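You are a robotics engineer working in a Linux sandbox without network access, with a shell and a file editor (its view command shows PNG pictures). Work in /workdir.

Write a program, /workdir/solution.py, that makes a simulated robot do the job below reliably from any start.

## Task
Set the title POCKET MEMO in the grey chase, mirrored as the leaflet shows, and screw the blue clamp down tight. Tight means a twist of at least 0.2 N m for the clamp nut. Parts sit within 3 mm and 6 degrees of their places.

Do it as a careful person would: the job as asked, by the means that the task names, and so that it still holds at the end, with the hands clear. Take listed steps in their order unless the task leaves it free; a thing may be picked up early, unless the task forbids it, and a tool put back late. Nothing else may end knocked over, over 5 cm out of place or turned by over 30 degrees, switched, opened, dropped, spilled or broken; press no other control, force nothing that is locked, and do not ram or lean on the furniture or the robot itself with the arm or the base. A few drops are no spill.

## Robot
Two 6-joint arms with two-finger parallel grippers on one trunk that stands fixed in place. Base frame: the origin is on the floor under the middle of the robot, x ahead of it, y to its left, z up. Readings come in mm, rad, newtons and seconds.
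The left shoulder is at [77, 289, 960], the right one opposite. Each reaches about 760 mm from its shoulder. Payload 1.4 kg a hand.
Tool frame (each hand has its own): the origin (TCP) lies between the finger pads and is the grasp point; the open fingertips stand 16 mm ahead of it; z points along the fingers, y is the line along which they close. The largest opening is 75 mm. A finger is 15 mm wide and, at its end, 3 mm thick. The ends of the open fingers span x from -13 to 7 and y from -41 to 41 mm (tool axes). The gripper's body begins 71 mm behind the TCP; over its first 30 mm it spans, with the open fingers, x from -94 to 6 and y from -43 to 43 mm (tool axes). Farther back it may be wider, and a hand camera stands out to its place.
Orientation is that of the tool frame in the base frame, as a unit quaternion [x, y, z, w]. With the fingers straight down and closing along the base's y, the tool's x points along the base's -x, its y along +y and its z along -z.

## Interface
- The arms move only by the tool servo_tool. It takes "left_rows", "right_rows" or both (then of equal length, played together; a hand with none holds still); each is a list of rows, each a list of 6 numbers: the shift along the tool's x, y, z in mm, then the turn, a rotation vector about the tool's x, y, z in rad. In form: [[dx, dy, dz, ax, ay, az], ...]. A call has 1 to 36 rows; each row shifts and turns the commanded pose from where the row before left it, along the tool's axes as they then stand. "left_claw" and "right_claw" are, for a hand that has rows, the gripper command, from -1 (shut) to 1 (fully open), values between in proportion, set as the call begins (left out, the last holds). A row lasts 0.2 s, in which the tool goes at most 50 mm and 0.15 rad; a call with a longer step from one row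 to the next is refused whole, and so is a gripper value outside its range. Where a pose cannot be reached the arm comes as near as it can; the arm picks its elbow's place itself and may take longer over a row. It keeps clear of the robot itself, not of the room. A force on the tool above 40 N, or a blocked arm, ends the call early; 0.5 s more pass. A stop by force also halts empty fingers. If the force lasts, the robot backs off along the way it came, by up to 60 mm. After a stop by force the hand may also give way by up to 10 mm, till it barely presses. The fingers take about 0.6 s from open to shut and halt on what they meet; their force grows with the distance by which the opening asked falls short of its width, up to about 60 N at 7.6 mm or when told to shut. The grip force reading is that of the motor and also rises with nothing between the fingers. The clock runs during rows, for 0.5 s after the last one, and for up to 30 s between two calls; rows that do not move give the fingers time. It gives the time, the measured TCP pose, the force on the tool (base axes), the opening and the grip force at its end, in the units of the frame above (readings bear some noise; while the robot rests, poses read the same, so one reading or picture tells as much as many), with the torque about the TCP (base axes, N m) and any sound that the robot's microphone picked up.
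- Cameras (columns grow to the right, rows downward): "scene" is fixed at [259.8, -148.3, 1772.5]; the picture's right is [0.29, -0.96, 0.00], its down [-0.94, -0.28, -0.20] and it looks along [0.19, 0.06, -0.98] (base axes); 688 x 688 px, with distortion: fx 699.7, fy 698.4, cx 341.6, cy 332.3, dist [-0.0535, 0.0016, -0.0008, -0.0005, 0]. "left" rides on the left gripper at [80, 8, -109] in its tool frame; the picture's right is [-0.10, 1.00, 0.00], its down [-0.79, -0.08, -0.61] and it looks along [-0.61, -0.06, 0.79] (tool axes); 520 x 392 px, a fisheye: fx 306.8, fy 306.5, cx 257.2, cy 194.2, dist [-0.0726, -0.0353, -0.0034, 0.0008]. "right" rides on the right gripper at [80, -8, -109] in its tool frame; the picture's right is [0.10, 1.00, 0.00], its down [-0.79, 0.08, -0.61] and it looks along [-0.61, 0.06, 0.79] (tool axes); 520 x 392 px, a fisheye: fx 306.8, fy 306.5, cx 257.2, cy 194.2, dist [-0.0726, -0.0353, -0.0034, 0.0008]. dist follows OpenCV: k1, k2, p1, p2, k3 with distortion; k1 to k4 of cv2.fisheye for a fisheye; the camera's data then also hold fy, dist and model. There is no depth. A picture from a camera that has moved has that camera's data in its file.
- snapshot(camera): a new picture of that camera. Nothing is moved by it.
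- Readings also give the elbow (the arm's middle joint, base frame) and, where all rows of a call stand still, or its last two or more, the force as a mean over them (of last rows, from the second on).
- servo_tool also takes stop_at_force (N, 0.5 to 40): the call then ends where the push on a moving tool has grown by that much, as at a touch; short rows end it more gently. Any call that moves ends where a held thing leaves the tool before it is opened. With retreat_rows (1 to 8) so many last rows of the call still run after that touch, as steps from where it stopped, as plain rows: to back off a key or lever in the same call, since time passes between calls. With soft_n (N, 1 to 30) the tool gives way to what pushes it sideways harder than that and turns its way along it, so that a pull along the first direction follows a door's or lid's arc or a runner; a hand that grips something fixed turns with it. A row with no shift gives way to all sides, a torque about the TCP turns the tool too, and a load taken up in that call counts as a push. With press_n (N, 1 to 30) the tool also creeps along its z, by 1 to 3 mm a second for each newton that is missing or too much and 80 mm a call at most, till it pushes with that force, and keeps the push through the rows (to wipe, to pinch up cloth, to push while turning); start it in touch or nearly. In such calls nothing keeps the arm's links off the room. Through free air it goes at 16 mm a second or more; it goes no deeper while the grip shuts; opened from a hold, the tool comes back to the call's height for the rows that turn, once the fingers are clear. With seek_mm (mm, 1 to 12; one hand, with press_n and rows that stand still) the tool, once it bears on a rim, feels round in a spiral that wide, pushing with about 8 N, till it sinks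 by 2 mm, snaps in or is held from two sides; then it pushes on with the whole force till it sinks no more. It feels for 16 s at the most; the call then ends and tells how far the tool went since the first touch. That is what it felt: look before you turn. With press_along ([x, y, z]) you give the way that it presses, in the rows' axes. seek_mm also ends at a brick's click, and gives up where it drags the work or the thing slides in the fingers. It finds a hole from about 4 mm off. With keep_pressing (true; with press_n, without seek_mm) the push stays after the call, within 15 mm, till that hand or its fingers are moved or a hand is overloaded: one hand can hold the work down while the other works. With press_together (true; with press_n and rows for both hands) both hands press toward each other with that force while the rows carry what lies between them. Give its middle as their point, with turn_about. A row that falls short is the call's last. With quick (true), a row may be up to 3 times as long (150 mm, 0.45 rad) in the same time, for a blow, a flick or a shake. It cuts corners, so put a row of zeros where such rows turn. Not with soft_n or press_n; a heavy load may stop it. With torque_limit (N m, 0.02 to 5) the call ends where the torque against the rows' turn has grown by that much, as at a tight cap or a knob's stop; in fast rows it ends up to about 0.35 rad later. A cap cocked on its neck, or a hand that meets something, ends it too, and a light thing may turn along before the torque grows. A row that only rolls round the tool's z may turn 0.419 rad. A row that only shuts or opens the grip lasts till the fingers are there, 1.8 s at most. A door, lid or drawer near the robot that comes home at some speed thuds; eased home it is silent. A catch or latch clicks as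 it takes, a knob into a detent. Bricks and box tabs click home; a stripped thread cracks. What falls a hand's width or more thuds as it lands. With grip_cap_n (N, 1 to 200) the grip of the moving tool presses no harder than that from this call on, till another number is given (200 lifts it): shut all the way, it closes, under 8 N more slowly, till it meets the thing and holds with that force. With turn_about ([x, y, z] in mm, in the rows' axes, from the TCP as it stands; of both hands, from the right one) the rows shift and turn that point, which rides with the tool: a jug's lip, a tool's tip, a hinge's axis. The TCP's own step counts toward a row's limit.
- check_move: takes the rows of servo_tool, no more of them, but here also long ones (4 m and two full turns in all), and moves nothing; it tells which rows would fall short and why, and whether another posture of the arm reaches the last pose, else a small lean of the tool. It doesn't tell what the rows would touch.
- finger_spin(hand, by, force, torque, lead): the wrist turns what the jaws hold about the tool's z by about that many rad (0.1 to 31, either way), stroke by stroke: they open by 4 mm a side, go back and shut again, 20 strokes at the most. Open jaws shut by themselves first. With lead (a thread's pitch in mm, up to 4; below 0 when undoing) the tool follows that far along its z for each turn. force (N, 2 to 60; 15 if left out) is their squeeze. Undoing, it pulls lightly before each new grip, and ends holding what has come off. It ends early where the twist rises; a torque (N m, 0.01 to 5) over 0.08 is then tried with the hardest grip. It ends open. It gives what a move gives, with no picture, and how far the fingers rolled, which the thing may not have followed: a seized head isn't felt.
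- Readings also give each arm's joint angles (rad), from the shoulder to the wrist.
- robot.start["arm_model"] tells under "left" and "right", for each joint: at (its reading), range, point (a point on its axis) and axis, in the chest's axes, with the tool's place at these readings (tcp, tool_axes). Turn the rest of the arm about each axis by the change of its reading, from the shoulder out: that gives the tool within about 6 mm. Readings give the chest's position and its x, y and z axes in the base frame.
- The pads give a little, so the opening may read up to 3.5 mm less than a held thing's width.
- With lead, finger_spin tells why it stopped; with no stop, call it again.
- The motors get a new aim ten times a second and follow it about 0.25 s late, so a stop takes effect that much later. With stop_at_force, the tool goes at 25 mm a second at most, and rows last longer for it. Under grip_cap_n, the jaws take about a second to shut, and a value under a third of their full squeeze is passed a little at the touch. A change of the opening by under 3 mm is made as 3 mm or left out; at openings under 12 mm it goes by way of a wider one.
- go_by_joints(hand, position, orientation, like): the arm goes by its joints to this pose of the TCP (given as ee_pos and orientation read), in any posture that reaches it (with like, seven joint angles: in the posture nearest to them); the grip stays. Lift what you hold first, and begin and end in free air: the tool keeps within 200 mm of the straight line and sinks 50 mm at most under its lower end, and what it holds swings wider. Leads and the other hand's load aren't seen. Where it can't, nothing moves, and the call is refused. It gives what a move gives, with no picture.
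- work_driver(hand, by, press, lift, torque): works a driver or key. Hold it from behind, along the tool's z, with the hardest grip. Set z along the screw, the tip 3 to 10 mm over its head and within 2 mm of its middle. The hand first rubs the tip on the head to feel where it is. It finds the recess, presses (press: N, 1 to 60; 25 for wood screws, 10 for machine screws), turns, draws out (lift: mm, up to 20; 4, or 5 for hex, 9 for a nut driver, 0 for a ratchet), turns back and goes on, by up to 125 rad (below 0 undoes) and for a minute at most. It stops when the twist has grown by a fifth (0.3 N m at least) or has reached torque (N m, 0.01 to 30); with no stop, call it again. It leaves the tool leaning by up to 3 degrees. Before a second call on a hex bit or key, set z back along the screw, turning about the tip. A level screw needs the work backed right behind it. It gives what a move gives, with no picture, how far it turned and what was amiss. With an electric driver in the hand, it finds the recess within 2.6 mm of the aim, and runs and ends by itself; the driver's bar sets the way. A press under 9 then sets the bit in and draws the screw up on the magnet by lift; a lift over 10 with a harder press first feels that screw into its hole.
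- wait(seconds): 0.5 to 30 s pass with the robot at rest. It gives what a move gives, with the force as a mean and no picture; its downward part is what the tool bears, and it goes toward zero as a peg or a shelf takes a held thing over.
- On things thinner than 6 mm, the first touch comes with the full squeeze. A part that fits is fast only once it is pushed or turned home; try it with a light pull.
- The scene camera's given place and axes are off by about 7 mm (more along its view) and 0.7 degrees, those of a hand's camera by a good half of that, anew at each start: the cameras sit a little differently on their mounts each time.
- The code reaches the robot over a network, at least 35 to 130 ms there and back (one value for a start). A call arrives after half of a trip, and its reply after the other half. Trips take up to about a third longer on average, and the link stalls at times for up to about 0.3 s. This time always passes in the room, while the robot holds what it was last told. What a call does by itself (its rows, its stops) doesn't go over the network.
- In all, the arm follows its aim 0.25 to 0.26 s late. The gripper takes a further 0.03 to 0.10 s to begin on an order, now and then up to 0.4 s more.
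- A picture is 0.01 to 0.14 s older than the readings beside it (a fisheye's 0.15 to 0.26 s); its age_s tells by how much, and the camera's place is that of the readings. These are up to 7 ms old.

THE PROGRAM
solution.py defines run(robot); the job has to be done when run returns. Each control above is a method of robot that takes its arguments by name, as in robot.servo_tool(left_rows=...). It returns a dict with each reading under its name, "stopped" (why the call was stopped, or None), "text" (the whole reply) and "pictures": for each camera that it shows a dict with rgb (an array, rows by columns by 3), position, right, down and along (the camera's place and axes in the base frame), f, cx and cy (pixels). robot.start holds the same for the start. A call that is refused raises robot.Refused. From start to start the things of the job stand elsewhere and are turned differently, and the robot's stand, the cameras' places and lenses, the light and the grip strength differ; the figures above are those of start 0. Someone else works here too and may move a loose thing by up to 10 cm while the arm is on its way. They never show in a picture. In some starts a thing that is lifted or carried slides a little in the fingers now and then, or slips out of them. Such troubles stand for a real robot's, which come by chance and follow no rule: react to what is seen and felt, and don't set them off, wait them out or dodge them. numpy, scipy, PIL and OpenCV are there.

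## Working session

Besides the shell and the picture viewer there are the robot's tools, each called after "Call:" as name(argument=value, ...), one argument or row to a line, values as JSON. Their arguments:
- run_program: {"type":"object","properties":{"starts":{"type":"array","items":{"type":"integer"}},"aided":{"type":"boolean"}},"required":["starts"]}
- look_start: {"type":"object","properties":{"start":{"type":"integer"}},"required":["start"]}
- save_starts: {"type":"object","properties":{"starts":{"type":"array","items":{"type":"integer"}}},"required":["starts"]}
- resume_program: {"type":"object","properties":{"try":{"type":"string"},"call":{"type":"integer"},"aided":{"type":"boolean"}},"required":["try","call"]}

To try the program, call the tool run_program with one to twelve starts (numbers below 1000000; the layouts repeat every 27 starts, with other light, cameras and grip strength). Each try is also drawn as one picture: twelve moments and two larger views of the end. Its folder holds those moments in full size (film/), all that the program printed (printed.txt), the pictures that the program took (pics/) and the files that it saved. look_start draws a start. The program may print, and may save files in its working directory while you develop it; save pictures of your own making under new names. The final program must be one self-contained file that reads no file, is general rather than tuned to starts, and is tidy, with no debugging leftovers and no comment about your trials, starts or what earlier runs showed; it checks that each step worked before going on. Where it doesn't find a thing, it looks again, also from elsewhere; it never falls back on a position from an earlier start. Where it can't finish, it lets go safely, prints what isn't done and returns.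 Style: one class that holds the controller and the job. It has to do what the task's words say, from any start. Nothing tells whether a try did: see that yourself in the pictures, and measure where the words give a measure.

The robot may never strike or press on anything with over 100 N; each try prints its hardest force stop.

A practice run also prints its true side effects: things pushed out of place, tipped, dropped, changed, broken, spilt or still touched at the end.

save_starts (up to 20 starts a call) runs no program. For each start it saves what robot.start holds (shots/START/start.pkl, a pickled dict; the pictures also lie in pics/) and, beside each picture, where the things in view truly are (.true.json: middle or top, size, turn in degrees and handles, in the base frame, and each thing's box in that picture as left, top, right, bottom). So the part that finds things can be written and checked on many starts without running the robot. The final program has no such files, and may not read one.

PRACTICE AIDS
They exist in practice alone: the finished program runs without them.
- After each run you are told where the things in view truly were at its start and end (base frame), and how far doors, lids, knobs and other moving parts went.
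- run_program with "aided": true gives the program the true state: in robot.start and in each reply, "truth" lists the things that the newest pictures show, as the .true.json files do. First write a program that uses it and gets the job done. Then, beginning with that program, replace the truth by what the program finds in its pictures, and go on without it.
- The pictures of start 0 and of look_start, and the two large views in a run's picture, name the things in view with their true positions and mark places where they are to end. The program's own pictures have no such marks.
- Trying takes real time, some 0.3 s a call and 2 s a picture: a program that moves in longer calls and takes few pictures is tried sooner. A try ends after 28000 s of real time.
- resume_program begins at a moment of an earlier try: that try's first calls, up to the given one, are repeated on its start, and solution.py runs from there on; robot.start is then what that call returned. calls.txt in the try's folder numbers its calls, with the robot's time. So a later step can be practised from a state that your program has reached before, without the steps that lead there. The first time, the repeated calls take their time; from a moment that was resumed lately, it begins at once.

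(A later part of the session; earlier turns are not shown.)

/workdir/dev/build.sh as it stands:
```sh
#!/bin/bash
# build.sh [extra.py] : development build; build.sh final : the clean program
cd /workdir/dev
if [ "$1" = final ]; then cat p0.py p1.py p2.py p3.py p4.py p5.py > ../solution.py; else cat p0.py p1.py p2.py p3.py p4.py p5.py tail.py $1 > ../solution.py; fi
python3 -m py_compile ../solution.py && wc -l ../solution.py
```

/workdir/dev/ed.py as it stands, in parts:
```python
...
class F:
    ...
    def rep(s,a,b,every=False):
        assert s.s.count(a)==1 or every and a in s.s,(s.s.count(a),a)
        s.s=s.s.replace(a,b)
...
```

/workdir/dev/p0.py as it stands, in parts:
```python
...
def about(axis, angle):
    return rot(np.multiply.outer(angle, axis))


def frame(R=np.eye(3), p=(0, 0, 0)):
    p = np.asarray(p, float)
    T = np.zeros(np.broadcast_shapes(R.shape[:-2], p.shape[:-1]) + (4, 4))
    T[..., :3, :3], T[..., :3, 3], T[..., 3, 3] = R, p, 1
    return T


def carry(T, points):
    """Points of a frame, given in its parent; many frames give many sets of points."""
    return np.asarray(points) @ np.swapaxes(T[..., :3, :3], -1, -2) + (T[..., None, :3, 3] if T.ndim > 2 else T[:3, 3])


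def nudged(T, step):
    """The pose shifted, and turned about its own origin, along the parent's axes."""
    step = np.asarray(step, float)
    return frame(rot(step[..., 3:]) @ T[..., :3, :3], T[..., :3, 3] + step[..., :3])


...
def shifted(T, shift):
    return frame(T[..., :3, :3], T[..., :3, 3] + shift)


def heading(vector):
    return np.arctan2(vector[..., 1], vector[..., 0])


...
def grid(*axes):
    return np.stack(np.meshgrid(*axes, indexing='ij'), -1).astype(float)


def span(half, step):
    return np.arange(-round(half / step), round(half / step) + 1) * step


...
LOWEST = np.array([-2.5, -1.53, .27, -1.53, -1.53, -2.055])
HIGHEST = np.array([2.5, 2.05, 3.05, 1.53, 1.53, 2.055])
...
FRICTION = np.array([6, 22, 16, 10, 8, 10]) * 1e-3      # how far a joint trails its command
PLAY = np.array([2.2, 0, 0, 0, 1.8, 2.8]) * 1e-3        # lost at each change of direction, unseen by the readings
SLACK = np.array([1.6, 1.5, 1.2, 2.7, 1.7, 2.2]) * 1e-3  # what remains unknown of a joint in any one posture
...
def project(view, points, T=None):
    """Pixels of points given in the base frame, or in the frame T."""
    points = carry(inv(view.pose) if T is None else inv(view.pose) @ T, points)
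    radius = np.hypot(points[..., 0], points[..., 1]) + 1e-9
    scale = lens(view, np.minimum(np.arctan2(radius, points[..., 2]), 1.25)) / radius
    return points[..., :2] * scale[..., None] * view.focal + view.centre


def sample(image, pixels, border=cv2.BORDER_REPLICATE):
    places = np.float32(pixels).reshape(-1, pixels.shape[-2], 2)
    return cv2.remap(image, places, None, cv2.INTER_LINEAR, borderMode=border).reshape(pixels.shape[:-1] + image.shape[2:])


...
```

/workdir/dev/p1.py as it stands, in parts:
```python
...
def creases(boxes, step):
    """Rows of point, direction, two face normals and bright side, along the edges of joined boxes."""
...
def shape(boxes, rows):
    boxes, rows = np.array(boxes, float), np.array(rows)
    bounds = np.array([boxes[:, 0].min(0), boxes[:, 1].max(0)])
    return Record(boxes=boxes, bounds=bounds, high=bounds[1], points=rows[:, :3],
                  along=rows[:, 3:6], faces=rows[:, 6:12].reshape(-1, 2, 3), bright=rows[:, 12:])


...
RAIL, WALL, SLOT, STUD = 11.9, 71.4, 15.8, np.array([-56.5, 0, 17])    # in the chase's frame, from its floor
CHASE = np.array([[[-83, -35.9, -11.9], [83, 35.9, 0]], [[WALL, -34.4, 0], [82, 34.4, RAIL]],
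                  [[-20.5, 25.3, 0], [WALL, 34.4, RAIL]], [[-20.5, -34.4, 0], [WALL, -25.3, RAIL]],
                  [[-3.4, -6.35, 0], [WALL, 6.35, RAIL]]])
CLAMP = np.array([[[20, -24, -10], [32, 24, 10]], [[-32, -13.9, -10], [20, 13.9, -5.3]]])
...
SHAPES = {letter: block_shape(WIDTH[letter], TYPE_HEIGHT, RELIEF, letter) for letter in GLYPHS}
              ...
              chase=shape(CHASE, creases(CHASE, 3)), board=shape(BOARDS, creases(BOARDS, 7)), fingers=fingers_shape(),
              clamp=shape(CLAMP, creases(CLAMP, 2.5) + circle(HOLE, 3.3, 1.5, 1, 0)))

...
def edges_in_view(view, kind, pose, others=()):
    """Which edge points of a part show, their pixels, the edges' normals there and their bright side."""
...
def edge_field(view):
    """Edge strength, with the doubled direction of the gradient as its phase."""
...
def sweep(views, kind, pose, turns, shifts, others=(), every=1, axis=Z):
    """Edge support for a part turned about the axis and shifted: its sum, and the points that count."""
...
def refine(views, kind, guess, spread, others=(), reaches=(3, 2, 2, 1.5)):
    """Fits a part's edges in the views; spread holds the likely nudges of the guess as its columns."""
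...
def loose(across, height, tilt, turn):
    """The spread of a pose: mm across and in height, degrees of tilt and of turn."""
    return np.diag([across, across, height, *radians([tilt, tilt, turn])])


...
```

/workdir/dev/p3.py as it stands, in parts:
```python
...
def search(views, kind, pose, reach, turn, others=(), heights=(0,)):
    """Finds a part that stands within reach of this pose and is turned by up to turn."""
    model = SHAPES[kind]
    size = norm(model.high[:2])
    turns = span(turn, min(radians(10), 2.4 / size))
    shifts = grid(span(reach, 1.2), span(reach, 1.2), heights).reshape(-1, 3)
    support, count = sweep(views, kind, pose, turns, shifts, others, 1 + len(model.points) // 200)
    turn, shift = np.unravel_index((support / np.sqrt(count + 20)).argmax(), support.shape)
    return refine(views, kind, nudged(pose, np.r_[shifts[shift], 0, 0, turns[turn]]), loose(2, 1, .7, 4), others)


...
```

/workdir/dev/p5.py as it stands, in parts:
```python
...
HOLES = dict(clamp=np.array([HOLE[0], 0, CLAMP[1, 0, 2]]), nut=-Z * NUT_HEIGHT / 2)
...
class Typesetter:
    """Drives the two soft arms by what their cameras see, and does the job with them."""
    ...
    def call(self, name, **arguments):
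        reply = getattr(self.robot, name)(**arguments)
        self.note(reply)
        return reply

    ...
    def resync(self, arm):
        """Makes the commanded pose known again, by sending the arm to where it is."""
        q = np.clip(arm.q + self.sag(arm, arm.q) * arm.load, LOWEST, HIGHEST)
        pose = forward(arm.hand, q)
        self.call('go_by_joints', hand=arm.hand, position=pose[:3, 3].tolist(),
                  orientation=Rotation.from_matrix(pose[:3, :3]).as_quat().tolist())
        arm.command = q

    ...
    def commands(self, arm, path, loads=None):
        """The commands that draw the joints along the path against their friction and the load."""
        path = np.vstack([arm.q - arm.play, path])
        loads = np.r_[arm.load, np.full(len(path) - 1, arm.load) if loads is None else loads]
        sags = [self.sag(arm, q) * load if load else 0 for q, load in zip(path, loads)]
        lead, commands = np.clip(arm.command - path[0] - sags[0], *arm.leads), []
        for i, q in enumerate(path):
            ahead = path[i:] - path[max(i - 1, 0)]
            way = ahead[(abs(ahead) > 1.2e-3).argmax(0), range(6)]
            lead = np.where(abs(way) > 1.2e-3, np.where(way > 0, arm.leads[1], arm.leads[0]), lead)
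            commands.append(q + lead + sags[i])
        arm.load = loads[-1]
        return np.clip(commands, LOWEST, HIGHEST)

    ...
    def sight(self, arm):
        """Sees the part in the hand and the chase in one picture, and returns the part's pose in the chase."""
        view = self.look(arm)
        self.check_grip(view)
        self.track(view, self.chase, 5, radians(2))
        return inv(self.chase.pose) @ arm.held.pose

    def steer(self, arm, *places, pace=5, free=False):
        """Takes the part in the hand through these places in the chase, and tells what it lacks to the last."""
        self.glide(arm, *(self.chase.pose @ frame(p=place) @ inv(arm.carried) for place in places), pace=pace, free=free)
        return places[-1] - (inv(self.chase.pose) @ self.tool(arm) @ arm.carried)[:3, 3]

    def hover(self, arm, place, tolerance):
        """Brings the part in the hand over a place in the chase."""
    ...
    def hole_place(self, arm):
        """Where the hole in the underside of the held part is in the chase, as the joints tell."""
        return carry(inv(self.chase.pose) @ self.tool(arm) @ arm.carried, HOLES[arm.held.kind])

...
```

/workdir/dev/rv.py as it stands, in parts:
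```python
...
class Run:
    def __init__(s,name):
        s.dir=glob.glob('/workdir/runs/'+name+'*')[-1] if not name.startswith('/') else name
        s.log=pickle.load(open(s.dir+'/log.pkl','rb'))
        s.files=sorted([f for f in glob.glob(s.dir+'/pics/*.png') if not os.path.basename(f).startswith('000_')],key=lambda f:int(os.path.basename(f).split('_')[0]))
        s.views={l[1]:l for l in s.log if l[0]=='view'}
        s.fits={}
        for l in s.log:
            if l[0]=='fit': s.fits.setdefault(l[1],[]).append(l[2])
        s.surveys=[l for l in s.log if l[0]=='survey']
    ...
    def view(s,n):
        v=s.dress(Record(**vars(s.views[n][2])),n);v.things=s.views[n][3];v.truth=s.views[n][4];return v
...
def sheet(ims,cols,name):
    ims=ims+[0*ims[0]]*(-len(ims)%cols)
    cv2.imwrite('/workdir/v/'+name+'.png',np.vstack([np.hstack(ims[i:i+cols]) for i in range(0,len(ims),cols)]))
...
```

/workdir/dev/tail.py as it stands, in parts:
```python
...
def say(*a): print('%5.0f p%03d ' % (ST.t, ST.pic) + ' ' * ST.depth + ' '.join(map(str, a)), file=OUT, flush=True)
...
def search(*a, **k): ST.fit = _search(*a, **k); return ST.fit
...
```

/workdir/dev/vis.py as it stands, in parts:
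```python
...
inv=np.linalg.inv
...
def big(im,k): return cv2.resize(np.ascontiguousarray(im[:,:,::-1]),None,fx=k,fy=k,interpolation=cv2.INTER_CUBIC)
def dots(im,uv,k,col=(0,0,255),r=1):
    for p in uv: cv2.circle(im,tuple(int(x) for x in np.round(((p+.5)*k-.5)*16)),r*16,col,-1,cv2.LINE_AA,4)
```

View /workdir/v/r.png

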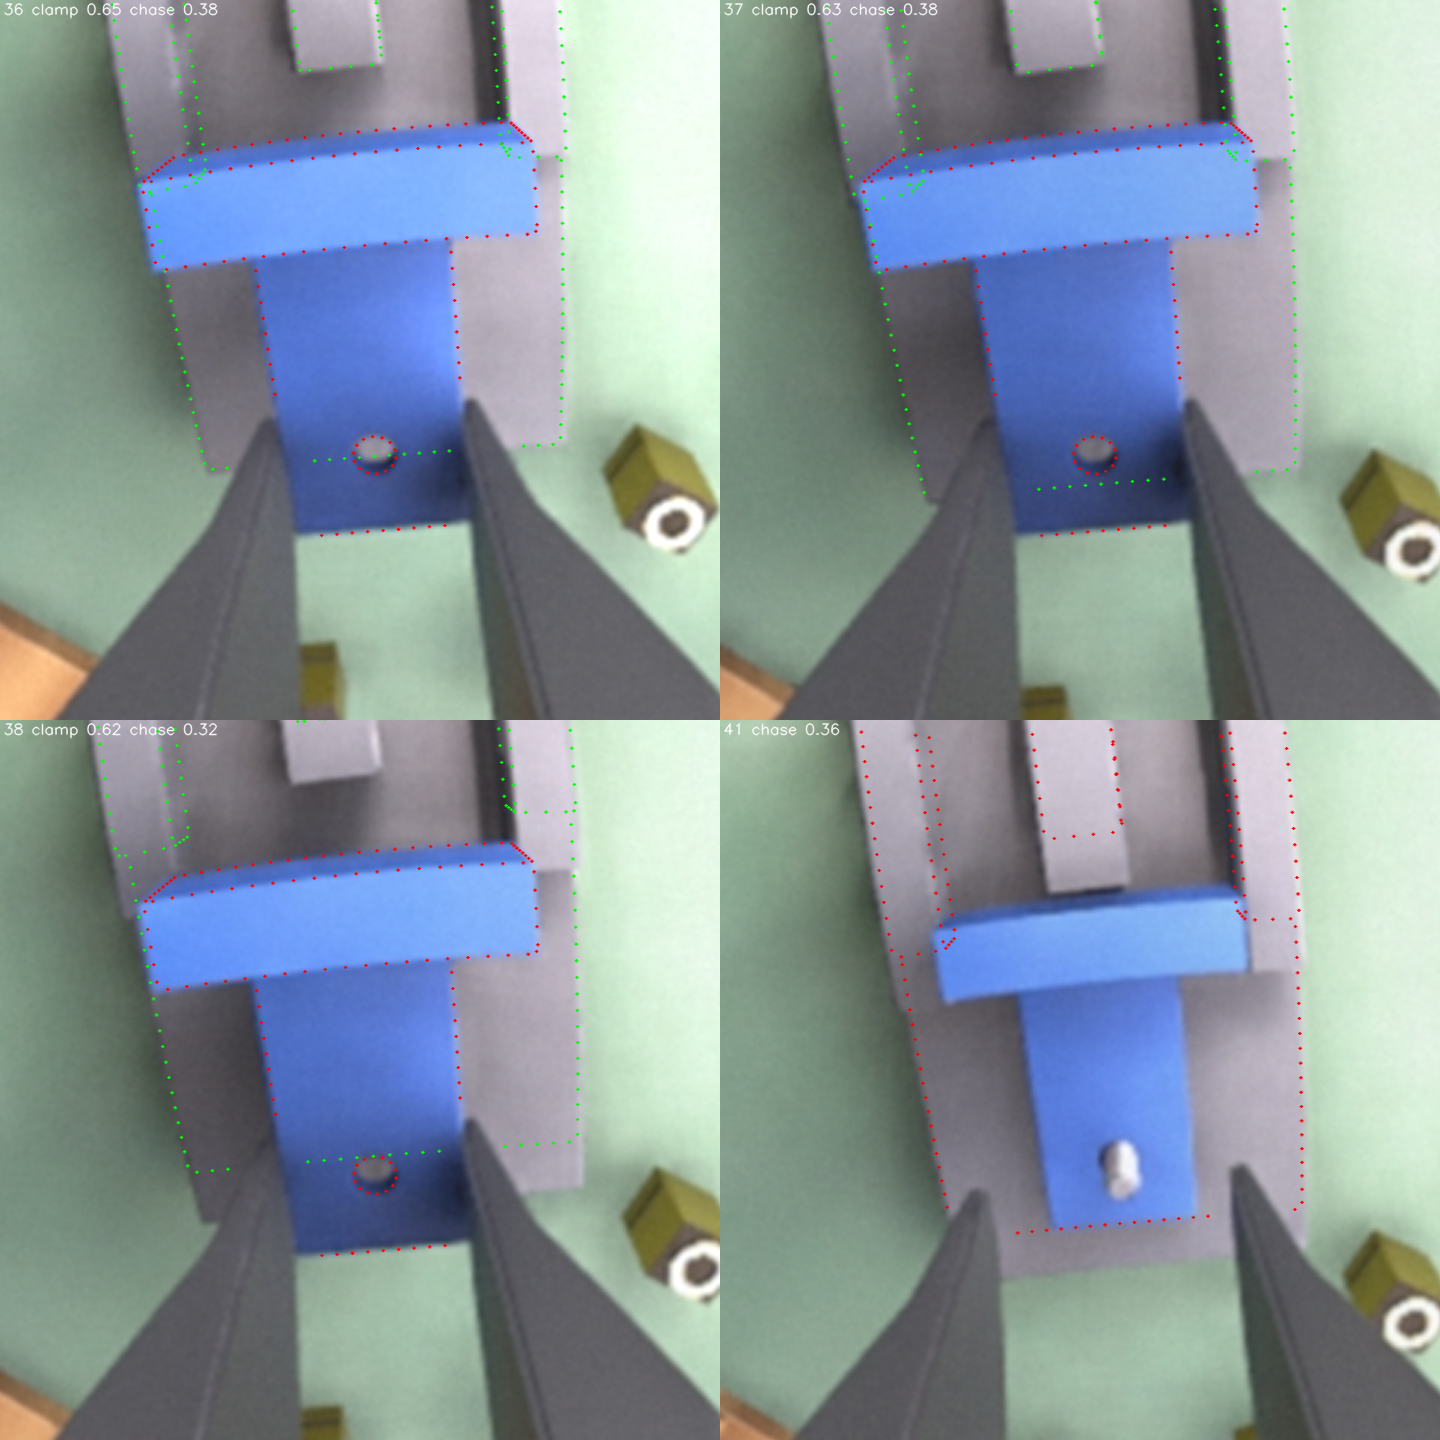

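```bash
cd /workdir/dev; cat ed.py
cat > a.py <<'E'
from rv import *
import time
def search2(views, kind, pose, reach, turn, others=(), heights=(0,)):
    model = SHAPES[kind]
    size = norm(model.high[:2])
    for turns in (span(turn, min(radians(10), 2.4 / size)), [0]):
        shifts = grid(span(reach, 1.2), span(reach, 1.2), heights).reshape(-1, 3) @ about(Z, heading(pose[:3, 0])).T
        support, count = sweep(views, kind, pose, turns, shifts, others, 1 + len(model.points) // 200)
        turn, shift = np.unravel_index((support / np.sqrt(count + 20)).argmax(), support.shape)
        fit = refine(views, kind, nudged(pose, np.r_[shifts[shift], 0, 0, turns[turn]]), loose(2, 1, .7, 4), others)
        pose = fit.pose
    return fit
rng=np.random.default_rng(0)
res={0:[],1:[]}
for d in sorted(glob.glob('/workdir/runs/01[1-7]_*')):
    if not os.path.exists(d+'/log.pkl'): continue
    R=Run(d)
    for n,F in R.fits.items():
        if not any(f.kind=='chase' for f in F): continue
        v=R.view(n)
        T=[t for t in v.truth or [] if 'chase' in t['name']]
        if not T: continue
        tr=frame(about(Z,radians(T[0]['yaw'])),np.array(T[0]['centre'])-3*Z)
        others=[f for f in F if f.kind!='chase']
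        for k in range(3):
            g=nudged(tr,np.r_[rng.normal(0,1.5,2),0,0,0,rng.normal(0,.01)])
            for i,s in enumerate((search,search2)):
                f=s([v],'chase',g,5,radians(2),others)
                res[i].append((os.path.basename(d),n,(inv(tr)@f.pose)[:3,3],f.score))
for i in res:
    e=np.array([r[2] for r in res[i]]);print(i,len(e),e.std(0),(norm(e[:,:2],axis=1)>4).sum(),[(r[0],r[1],r[2][:2].round(1).tolist(),round(r[3],2)) for r in res[i] if norm(r[2][:2])>4][:20])
E
time python3 a.py
```

```text
"""tiny editor: with F('p5.py') as f: f.rep(a,b); f.cut(a,b,new)"""
class F:
    def __init__(s,n): s.n='/workdir/dev/'+n; s.s=open(s.n).read()
    def __enter__(s): return s
    def __exit__(s,e,*a):
        if e is None: open(s.n,'w').write(s.s)
    def rep(s,a,b,every=False):
        assert s.s.count(a)==1 or every and a in s.s,(s.s.count(a),a)
        s.s=s.s.replace(a,b)
    def cut(s,a,b,new):
        i=s.s.index(a); j=s.s.index(b,i) if b else len(s.s); s.s=s.s[:i]+new+s.s[j:]
0 357 [2.57 1.48 0.5 ] 42 [('011_start108', 48, [-6.1, -1.8], np.float64(0.34)), ('011_start108', 49, [-6.3, -1.8], np.float64(0.34)), ('011_start108', 50, [-6.7, -1.6], np.float64(0.33)), ('011_start108', 55, [-5.9, -0.8], np.float64(0.34)), ('012_start1', 28, [-2.7, -3.3], np.float64(0.37)), ('012_start1', 28, [-3.0, -3.3], np.float64(0.37)), ('012_start11', 26, [-7.2, 0.8], np.float64(0.3)), ('012_start19', 66, [8.0, 1.5], np.float64(0.32)), ('016_start1', 26, [5.1, -0.2], np.float64(0.2)), ('016_start1', 26, [5.3, -0.2], np.float64(0.21)), ('016_start1', 26, [-5.3, -0.9], np.float64(0.29)), ('016_start1', 27, [-3.9, -1.1], np.float64(0.32)), ('016_start1', 27, [6.4, -0.1], np.float64(0.2)), ('016_start1', 28, [-4.3, -0.9], np.float64(0.29)), ('016_start1', 28, [-5.5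, -0.3], np.float64(0.3)), ('016_start1', 28, [-5.9, -0.2], np.float64(0.29)), ('016_start1', 54, [5.7, -0.8], np.float64(0.19)), ('016_start11', 25, [9.0, 0.3], np.float64(0.33)), ('016_start19', 34, [5.6, 2.5], np.float64(0.31)), ('016_start19', 35, [4.4, 2.5], np.float64(0.34))]
1 357 [2.31 1.45 0.7 ] 21 [('011_start108', 37, [-7.0, -0.7], np.float64(0.36)), ('011_start108', 37, [-7.0, -0.7], np.float64(0.36)), ('016_start1', 26, [4.6, -0.5], np.float64(0.21)), ('016_start1', 26, [-5.1, -1.0], np.float64(0.3)), ('016_start1', 27, [6.3, -0.4], np.float64(0.21)), ('016_start1', 28, [-5.1, -0.5], np.float64(0.3)), ('016_start1', 28, [-5.7, -0.3], np.float64(0.3)), ('016_start11', 61, [-6.4, -0.3], np.float64(0.39)), ('016_start19', 37, [5.5, 1.8], np.float64(0.34)), ('016_start19', 38, [7.8, 1.8], np.float64(0.31)), ('016_start19', 40, [6.8, 1.2], np.float64(0.34)), ('016_start19', 43, [6.0, 1.7], np.float64(0.34)), ('016_start19', 44, [4.4, 1.2], np.float64(0.35)), ('016_start19', 47, [13.0, 1.6], np.float64(0.31)), ('016_start19', 48, [12.0, 1.4], np.float64(0.3)), ('016_start19', 50, [10.9, 2.1], np.float64(0.37)), ('016_start19', 54, [5.1, 2.8], np.float64(0.37)), ('016_start23', 49, [9.8, 0.5], np.float64(0.41)), ('017_start19', 37, [-4.6, 2.0], np.float64(0.34)), ('017_start19', 39, [3.4, 2.4], np.float64(0.37))]
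real	0m15.078s
user	0m14.963s
sys	0m0.216s
```

```bash
cd /workdir/dev; cat > a.py <<'E'
from rv import *
import time
def along(view,kind,pose,reach,others,axis):
    shown,pixels,normals,_=edges_in_view(view,kind,pose,others)
    points=carry(pose,SHAPES[kind].points[shown])
    cross=abs(SHAPES[kind].along[shown,axis])<.5
    steps=span(reach,.4)
    px=project(view,points[cross]+steps[:,None,None]*pose[:3,axis])
    found=sample(edge_field(view),px,cv2.BORDER_CONSTANT)
    n=normals[cross];phase=np.stack([n[:,0]**2-n[:,1]**2,2*n.prod(1)],1)
    return steps,(found*phase).sum((1,2)),cross.sum()
ims=[]
for name,n in (('011_start108',37),('016_start1',26),('016_start1',28),('016_start11',61),('016_start19',38),('016_start19',47),('016_start23',49),('017_start19',37)):
    R=Run('/workdir/runs/'+name);v=R.view(n);F=R.fits[n]
    T=[t for t in v.truth or [] if 'chase' in t['name']]
    tr=frame(about(Z,radians(T[0]['yaw'])),np.array(T[0]['centre'])-3*Z)
    others=[f for f in F if f.kind!='chase']
    f=search([v],'chase',tr,2.4,radians(1.5),others)
    s,p,c=along(v,'chase',f.pose,10,others,0)
    print(name,n,(inv(tr)@f.pose)[:3,3],c,'\n',p.round().astype(int))
    im=big(v.rgb,1);dots(im,edges_in_view(v,'chase',f.pose,others)[1],1,(0,0,255));ims.append(im)
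sheet(ims,4,'r')
E
time python3 a.py
```

```text
011_start108 37 [-2.82 -0.9   0.45] 128 
 [ 23  18   9   1  -8 -15 -19 -17  -8   3  12  20  21  20  20  14   3  -7 -18 -24 -22 -15   0  17  29  32  31  26  11  -6 -16 -16 -11  -1   7   9   5   5   4   1  -5  -9 -10  -7  -2   3   5   5   3
   2   3]
016_start1 26 [ 1.3  -0.18  0.24] 134 
 [ 0 -2 -4 -5 -2  4 13 18 19 21 17 11  4 -4 -8 -8 -6 -5 -4 -3 -3 -2 -2 -1 -1 -1 -1 -1 -2 -2 -3 -3 -1  1  2  4  5  4  4  4  3  2 -1  1  3 -1 -3 -2 -1  0  0]
016_start1 28 [0.45 0.03 0.35] 130 
 [ 7  6  4  3  1  1  3  9 17 22 24 25 20 12  5 -1 -5 -5 -4 -2 -1 -1 -2 -1 -1 -1 -1 -1 -2 -2 -3 -4 -4 -3 -1  0  2  3  2  3  1  0 -2 -3  0 -1 -4 -4 -3 -2 -2]
016_start11 61 [-1.16 -0.31  1.78] 29 
 [-1 -1 -1  0  0  0  0  0  1  1  1  1  1  1  1  1  1  2  2  3  4  4  6  8  9  9 10  9  7  5  3  2  2  2  1  2  2  2  2  2  2  1  1  1  2  2  2  3  4  4  4]
016_start19 38 [-1.41  1.82  0.98] 25 
 [-1  0  0  0  0  0  0  0  0  0  0 -1 -1 -2 -2 -3 -3 -3 -3 -2 -1 -1  1  4  6  7  7  6  3  0 -1 -2 -2 -1 -1 -1 -1  0  0  0  1  1  1  1  1  1  1  2  2  2  2]
016_start19 47 [1.85 1.73 0.89] 28 
 [-2 -2 -2 -2 -2 -2 -2 -2 -1 -1 -1  0  1  1  1  1  0 -1 -3 -4 -4 -4 -4 -3 -3 -2 -2 -1 -1  0  0  0  0  0  0  0  0  0  1  1  1  1  2  2  2  2  2  2  2  2  2]
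016_start23 49 [1.41 0.67 0.9 ] 24 
 [-1 -2 -2 -2 -2 -3 -3 -2 -2 -1  1  2  2  3  4  4  5  5  4  3  1  0 -1 -2 -2 -2 -1 -1 -1 -1 -1 -1 -1  0  0  0  1  1  1  1  2  2  2  2  2  2  2  2  2  2  2]
017_start19 37 [-1.01  1.94  0.17] 10 
 [ 0 -1 -2 -2 -2 -2 -1 -1 -1  0  0  0  0  0 -1 -1 -1 -1 -2 -2 -2 -2  0  2  4  5  5  4  2  0 -1 -1  0  0  0  0  0  0  0  0  0  0  1  1  1  1  1  1  1  1  1]
real	0m1.193s
user	0m1.272s
sys	0m0.106s
```

View /workdir/v/r.png

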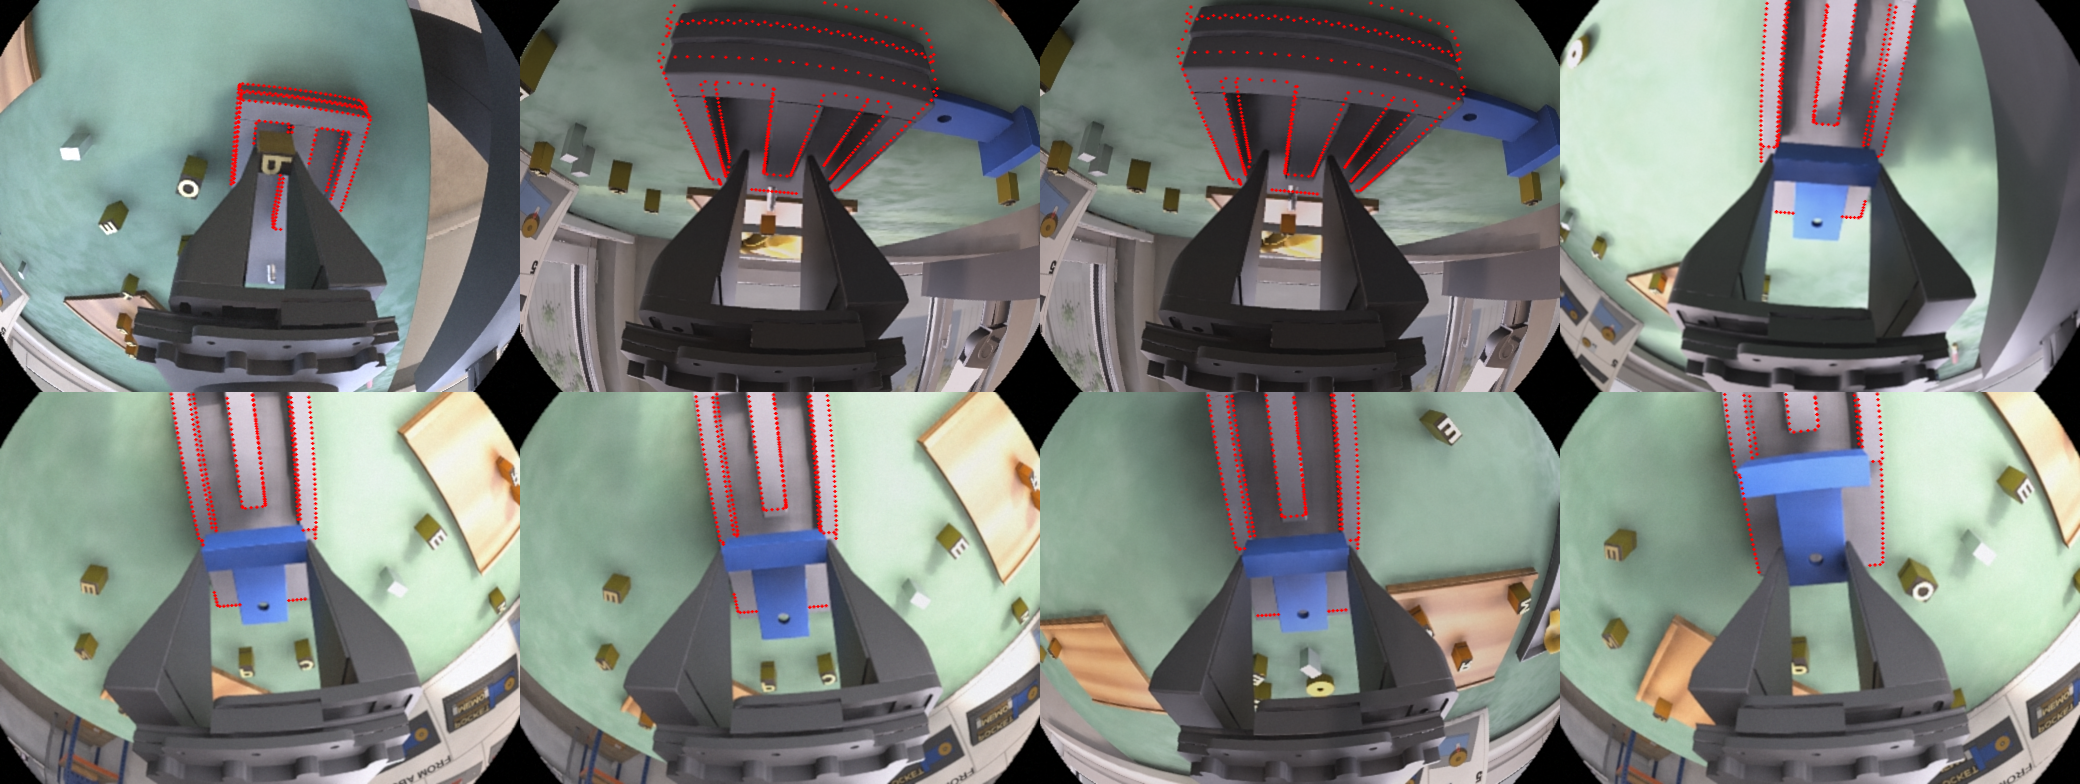

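```bash
cd /workdir/dev; cat > a.py <<'E'
from rv import *
import time
rows=[r for r in creases(CHASE,1.5) if abs(r[3])<.5]
SHAPES['ends']=shape(CHASE,rows)
def search2(views, kind, pose, reach, turn, others=(), heights=(0,)):
    fit=search(views,kind,pose,reach,turn,others)
    steps=span(reach+3,.4)
    shifts=(steps+(inv(fit.pose)@pose)[0,3])[:,None]*fit.pose[:3,0]
    support,count=sweep(views,'ends',fit.pose,[0],shifts,others)
    best=((support[0]+2)*np.exp(-(steps/reach/2)**2)).argmax()
    return refine(views, kind, shifted(fit.pose,shifts[best]), loose(1, 1, .7, 1), others)
rng=np.random.default_rng(0)
res={0:[],1:[]}
for d in sorted(glob.glob('/workdir/runs/01[1-7]_*')):
    if not os.path.exists(d+'/log.pkl'): continue
    R=Run(d)
    for n,F in R.fits.items():
        if not any(f.kind=='chase' for f in F): continue
        v=R.view(n)
        T=[t for t in v.truth or [] if 'chase' in t['name']]
        if not T: continue
        tr=frame(about(Z,radians(T[0]['yaw'])),np.array(T[0]['centre'])-3*Z)
        others=[f for f in F if f.kind!='chase']
        for k in range(3):
            g=nudged(tr,np.r_[rng.normal(0,1.5,2),0,0,0,rng.normal(0,.01)])
            for i,s in enumerate((search,search2)):
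                f=s([v],'chase',g,5,radians(2),others)
                res[i].append((os.path.basename(d),n,(inv(tr)@f.pose)[:3,3],float(f.score)))
for i in res:
    e=np.array([r[2] for r in res[i]]);print(i,len(e),e.std(0),np.median(e.reshape(-1,3,3).std(1),0),e.reshape(-1,3,3).std(1).mean(0),(norm(e[:,:2],axis=1)>4).sum(),[(r[0],r[1],r[2][:2].round(1).tolist(),round(r[3],2)) for r in res[i] if norm(r[2][:2])>4][:30*i])
E
time python3 a.py
```

```text
0 357 [2.57 1.48 0.5 ] [0.25 0.04 0.08] [1.11 0.07 0.12] 42 []
1 357 [1.64 1.45 0.69] [0.04 0.01 0.04] [0.23 0.05 0.1 ] 13 [('012_start1', 28, [-2.4, -3.3], 0.37), ('016_start1', 26, [-5.3, -0.8], 0.29), ('016_start1', 26, [-5.2, -0.7], 0.29), ('016_start1', 26, [-5.1, -1.0], 0.3), ('016_start1', 27, [-4.9, -0.5], 0.27), ('016_start1', 27, [-4.0, -1.0], 0.32), ('016_start1', 28, [-5.3, -0.4], 0.3), ('016_start1', 28, [-5.7, -0.3], 0.3), ('016_start19', 34, [5.7, 2.5], 0.36), ('016_start19', 35, [4.8, 2.4], 0.36), ('016_start19', 47, [5.7, 1.6], 0.29), ('016_start19', 48, [7.2, 1.5], 0.31), ('016_start23', 36, [6.1, -0.0], 0.42)]
real	0m15.477s
user	0m15.429s
sys	0m0.187s
```

```bash
cd /workdir/dev; python3 - <<'E'
from ed import F
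with F('p1.py') as f:
    f.rep("""              clamp=shape(CLAMP,""","""              ends=shape(CHASE, [row for row in creases(CHASE, 1.5) if not row[3]]),
              clamp=shape(CLAMP,""")
with F('p3.py') as f:
    f.rep("""    return refine(views, kind, nudged(pose, np.r_[shifts[shift], 0, 0, turns[turn]]), loose(2, 1, .7, 4), others)
""","""    fit = refine(views, kind, nudged(pose, np.r_[shifts[shift], 0, 0, turns[turn]]), loose(2, 1, .7, 4), others)
    if kind != 'chase':
        return fit
    steps = span(reach + 3, .4)    # the long rails say nothing of the place along them; the ends do
    shifts = np.outer(steps + (inv(fit.pose) @ pose)[0, 3], fit.pose[:3, 0])
    merit = (sweep(views, 'ends', fit.pose, [0], shifts, others)[0] + 2) * np.exp(-(steps / reach / 2) ** 2)
    return refine(views, kind, shifted(fit.pose, shifts[merit.argmax()]), loose(1, 1, .7, 1), others)
""")
with F('p0.py') as f:
    f.rep("PLAY = np","LAG = np.array([0, 0, 0, .45, .45, .45])                # rows by which the wrist follows later than the arm\nPLAY = np")
with F('p5.py') as f:
    f.rep("""        arm.load = loads[-1]
        return np.clip(commands, LOWEST, HIGHEST)""","""        arm.load = loads[-1]
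        return np.clip(commands + LAG * np.diff(path, axis=0, append=path[-1:]), LOWEST, HIGHEST)""")
E
cat > a.py <<'E'
from rv import *
ims=[]
for name,n in (('016_start19',34),('016_start19',35),('016_start23',36),('016_start19',47)):
    R=Run('/workdir/runs/'+name);v=R.view(n);F=R.fits[n]
    T=[t for t in v.truth or [] if 'chase' in t['name']]
    tr=frame(about(Z,radians(T[0]['yaw'])),np.array(T[0]['centre'])-3*Z)
    others=[f for f in F if f.kind!='chase']
    f=search([v],'chase',shifted(tr,2*tr[:3,0]),5,radians(1.5),others)
    print(name,n,(inv(tr)@f.pose)[:3,3])
    im=big(v.rgb,2);dots(im,edges_in_view(v,'chase',f.pose,others)[1],2,(0,0,255));ims.append(im[:560,280:780])
sheet(ims,4,'r')
E
time python3 a.py
```

```text
016_start19 34 [5.33 2.49 1.27]
016_start19 35 [5.01 2.42 1.37]
016_start23 36 [0.39 0.08 1.51]
016_start19 47 [8.65 1.59 2.05]
real	0m0.845s
user	0m0.965s
sys	0m0.068s
```

View /workdir/v/r.png

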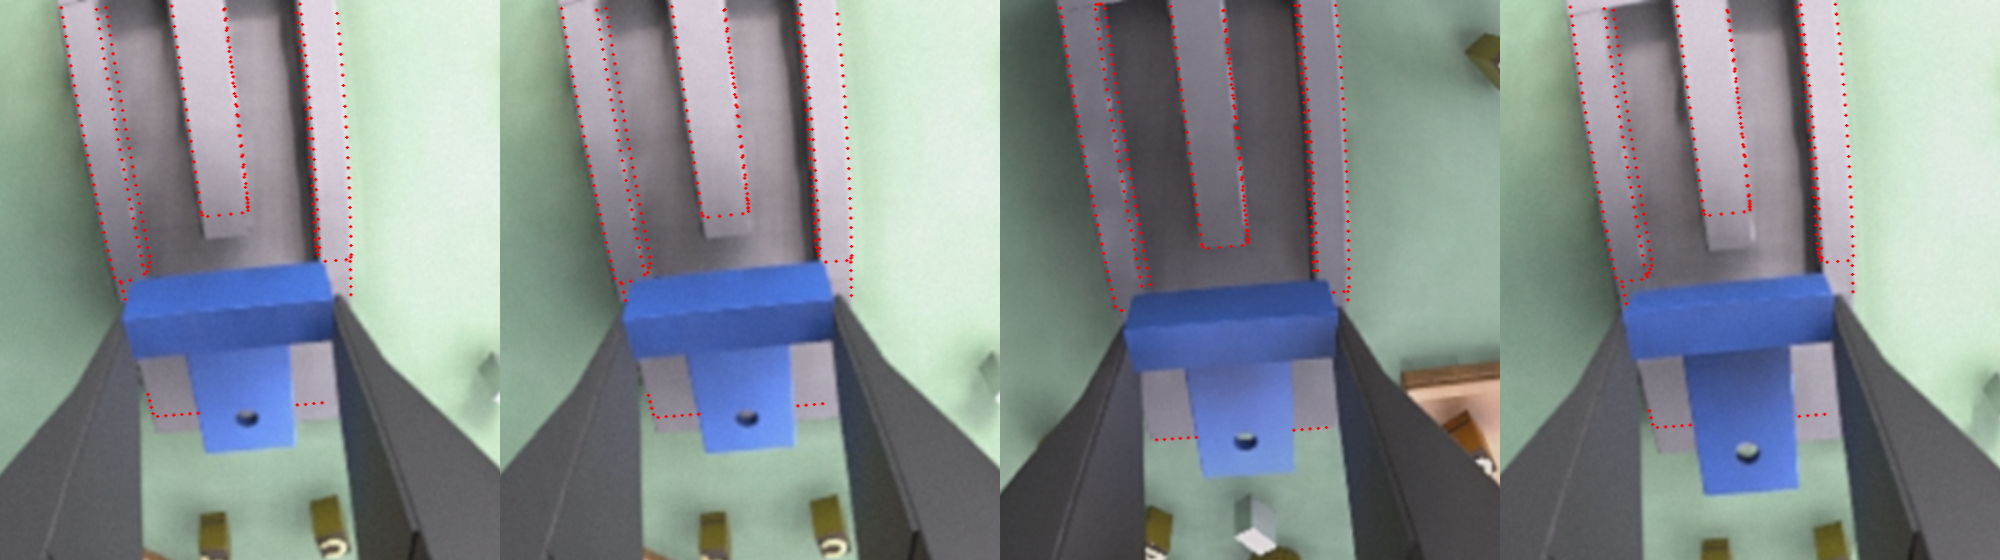

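```bash
cd /workdir/dev; sed -i 's/creases(CHASE, 1.5) if not row\[3\]\]/creases(CHASE, 1.5) if row[4]]/' p1.py
cat > a.py <<'E'
from rv import *
rng=np.random.default_rng(0)
res=[]
for d in sorted(glob.glob('/workdir/runs/01[1-7]_*')):
    if not os.path.exists(d+'/log.pkl'): continue
    R=Run(d)
    for n,F in R.fits.items():
        if not any(f.kind=='chase' for f in F): continue
        v=R.view(n)
        T=[t for t in v.truth or [] if 'chase' in t['name']]
        if not T: continue
        tr=frame(about(Z,radians(T[0]['yaw'])),np.array(T[0]['centre'])-3*Z)
        others=[f for f in F if f.kind!='chase']
        for k in range(3):
            g=nudged(tr,np.r_[rng.normal(0,1.5,2),0,0,0,rng.normal(0,.01)])
            f=search([v],'chase',g,5,radians(2),others)
            res.append((os.path.basename(d),n,(inv(tr)@f.pose)[:3,3],float(f.score)))
            if norm(res[-1][2][:2])>4.5 and k==0:
                print(res[-1],sweep([v],'ends',f.pose,[0],np.outer(span(10,.5),f.pose[:3,0]),others)[0].round().astype(int))
e=np.array([r[2] for r in res]);print(len(e),e.std(0),np.median(e.reshape(-1,3,3).std(1),0),e.reshape(-1,3,3).std(1).mean(0),(norm(e[:,:2],axis=1)>4).sum(),[(r[0],r[1],r[2][:2].round(1).tolist(),round(r[3],2)) for r in res if norm(r[2][:2])>4][:30])
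E
time python3 a.py
```

```text
('016_start1', 26, array([-5.3 , -0.78,  1.13]), 0.2923419024865099) [[ 20   4 -10 -10  -9  -8  -7  -6  -4  -3  -2  -2  -3  -6  -9  -7   3  26  45  49  52  30  15   5  -3  -3  -2  -1  -2  -1   1   0  -1  -2  -4  -6  -9 -12 -14 -13  -7]]
357 [1.41 1.46 0.69] [0.04 0.01 0.04] [0.07 0.05 0.1 ] 7 [('016_start1', 26, [-5.3, -0.8], 0.29), ('016_start1', 26, [-5.2, -0.7], 0.29), ('016_start1', 26, [-5.1, -1.0], 0.3), ('016_start1', 27, [-4.9, -0.5], 0.27), ('016_start1', 27, [-4.0, -1.0], 0.32), ('016_start1', 28, [-5.3, -0.4], 0.3), ('016_start1', 28, [-5.7, -0.3], 0.3)]
real	0m11.319s
user	0m11.254s
sys	0m0.228s
```

```bash
cd /workdir/dev; cat > x4.py <<'E'
_seats = seats
def seats(): s = list(_seats()); return s[12:]
MAXREC = 2
def find_stud(self, arm):
    hole = HOLES[arm.held.kind]
    self.hover(arm, STUD - hole - 16 * Z, 4)
    self.steer(arm, STUD - hole + 4 * Z, pace=3, free=True)
    self.sight(arm)
    a = self.hole_place(arm)
    self.call('servo_tool', **{arm.hand + '_rows': [[0] * 6] * 2}, press_n=4, seek_mm=5)
    b = self.hole_place(arm)
    self.sight(arm)
    say('SEEK', a, b, self.hole_place(arm))
    self.resync(arm)
    say('after resync', self.hole_place(arm))
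    return self.hole_place(arm)[2] < STUD[2] - 2.5
Typesetter.find_stud = find_stud
E
./build.sh x4.py
```

```text
1838 ../solution.py
```

Call:
run_program(
  starts=[19,16],
  aided=true,
)

```text
start 19: the program ran to its end; ended at 319 s after 229 calls; force stops 0; side effects: none; picture: runs/019_start19/film.png
truly, at the start (base frame, mm): type chase middle [378.0, 57.0, 755.0], turned 138.0 degrees; letter p block middle [476.0, -63.0, 752.0], turned -131.0 degrees; letter o block middle [518.0, -220.0, 760.0], turned -112.0 degrees; letter c block middle [508.0, -22.0, 752.0], turned 62.0 degrees; letter k block middle [529.0, 238.0, 760.0], turned 87.0 degrees; letter e block middle [487.0, 126.0, 752.0], turned -175.0 degrees; letter t block middle [642.0, -22.0, 752.0], turned -26.0 degrees; type spacer middle [361.0, 224.0, 750.0], turned 8.0 degrees; letter m block middle [634.0, 162.0, 752.0], turned -8.0 degrees; letter e block middle [326.0, -71.0, 752.0], turned 118.0 degrees; letter m block middle [348.0, -163.0, 752.0], turned 55.0 degrees; letter o block middle [489.0, 34.0, 752.0], turned -74.0 degrees; type spacer middle [502.0, 78.0, 750.0], turned -76.0 degrees; line clamp middle [580.0, 63.0, 750.0], turned -53.0 degrees; clamp nut middle [594.0, -30.0, 746.0], turned 106.0 degrees; letter r block middle [495.0, 230.0, 760.0], turned -90.0 degrees
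truly, at the end (base frame, mm): type chase middle [378.0, 57.0, 755.0], turned 138.0 degrees; letter p block middle [476.0, -63.0, 752.0], turned -131.0 degrees; letter c block middle [508.0, -22.0, 752.0], turned 62.0 degrees; letter k block middle [529.0, 238.0, 760.0], turned 87.0 degrees; letter e block middle [487.0, 126.0, 752.0], turned -175.0 degrees; letter t block middle [642.0, -22.0, 752.0], turned -26.0 degrees; type spacer middle [361.0, 224.0, 750.0], turned 8.0 degrees; letter m block middle [634.0, 162.0, 752.0], turned -8.0 degrees; letter e block middle [326.0, -71.0, 752.0], turned 118.0 degrees; letter m block middle [348.0, -163.0, 752.0], turned 55.0 degrees; letter o block middle [489.0, 34.0, 752.0], turned -74.0 degrees; type spacer middle [502.0, 78.0, 750.0], turned -76.0 degrees; line clamp middle [407.0, 31.0, 764.0], turned 137.0 degrees; clamp nut middle [594.0, -30.0, 746.0], turned 106.0 degrees; paste cloth middle [450.0, 453.0, 760.0], its own corners [[384.0, 474.0, 745.0], [372.0, 359.0, 745.0], [479.0, 369.0, 746.0], [527.0, 489.0, 747.0]], 40% lying open; type board middle [470.0, -178.0, 746.0], turned -88.0 degrees
Trying again: the fingers stand on something at the nut
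Trying again: the hand doesn't get to the nut

start 16: the program ran to its end; ended at 424 s after 281 calls; force stops 0; side effects: none; picture: runs/019_start16/film.png
truly, at the start (base frame, mm): type chase middle [423.0, -14.0, 755.0], turned -7.0 degrees; letter p block middle [455.0, -360.0, 760.0], turned -122.0 degrees; letter o block middle [573.0, -240.0, 752.0], turned -113.0 degrees; letter c block middle [576.0, -323.0, 752.0], turned 38.0 degrees; letter k block middle [592.0, -42.0, 752.0], turned -178.0 degrees; letter e block middle [620.0, 83.0, 752.0], turned 76.0 degrees; letter t block middle [429.0, 196.0, 760.0], turned 99.0 degrees; type spacer middle [406.0, -233.0, 758.0], turned -53.0 degrees; letter m block middle [388.0, -96.0, 752.0], turned -51.0 degrees; letter e block middle [667.0, -207.0, 752.0], turned 19.0 degrees; letter m block middle [335.0, -157.0, 752.0], turned 105.0 degrees; letter o block middle [646.0, -1.0, 752.0], turned 153.0 degrees; type spacer middle [538.0, -14.0, 750.0], turned -169.0 degrees; line clamp middle [452.0, -133.0, 750.0], turned -63.0 degrees; clamp nut middle [524.0, -172.0, 746.0], turned 59.0 degrees; letter f block middle [402.0, -349.0, 760.0], turned -98.0 degrees
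truly, at the end (base frame, mm): type chase middle [308.0, 50.0, 755.0], turned 135.0 degrees; letter p block middle [455.0, -360.0, 760.0], turned -122.0 degrees; letter o block middle [573.0, -240.0, 752.0], turned -113.0 degrees; letter c block middle [576.0, -323.0, 752.0], turned 38.0 degrees; letter k block middle [592.0, -42.0, 752.0], turned -178.0 degrees; letter e block middle [620.0, 83.0, 752.0], turned 76.0 degrees; letter t block middle [429.0, 196.0, 760.0], turned 99.0 degrees; type spacer middle [406.0, -233.0, 758.0], turned -53.0 degrees; letter m block middle [388.0, -96.0, 752.0], turned -51.0 degrees; letter e block middle [667.0, -207.0, 752.0], turned 19.0 degrees; letter m block middle [335.0, -157.0, 752.0], turned 105.0 degrees; letter o block middle [646.0, -1.0, 752.0], turned 153.0 degrees; type spacer middle [538.0, -14.0, 750.0], turned -169.0 degrees; line clamp middle [336.0, 23.0, 764.0], turned 135.0 degrees; clamp nut middle [348.0, 10.0, 771.0], turned 130.0 degrees; letter r block middle [471.0, 135.0, 760.0], turned -86.0 degrees
Trying again: the nut is not where it was
Trying again: no hand gets at the nut
```

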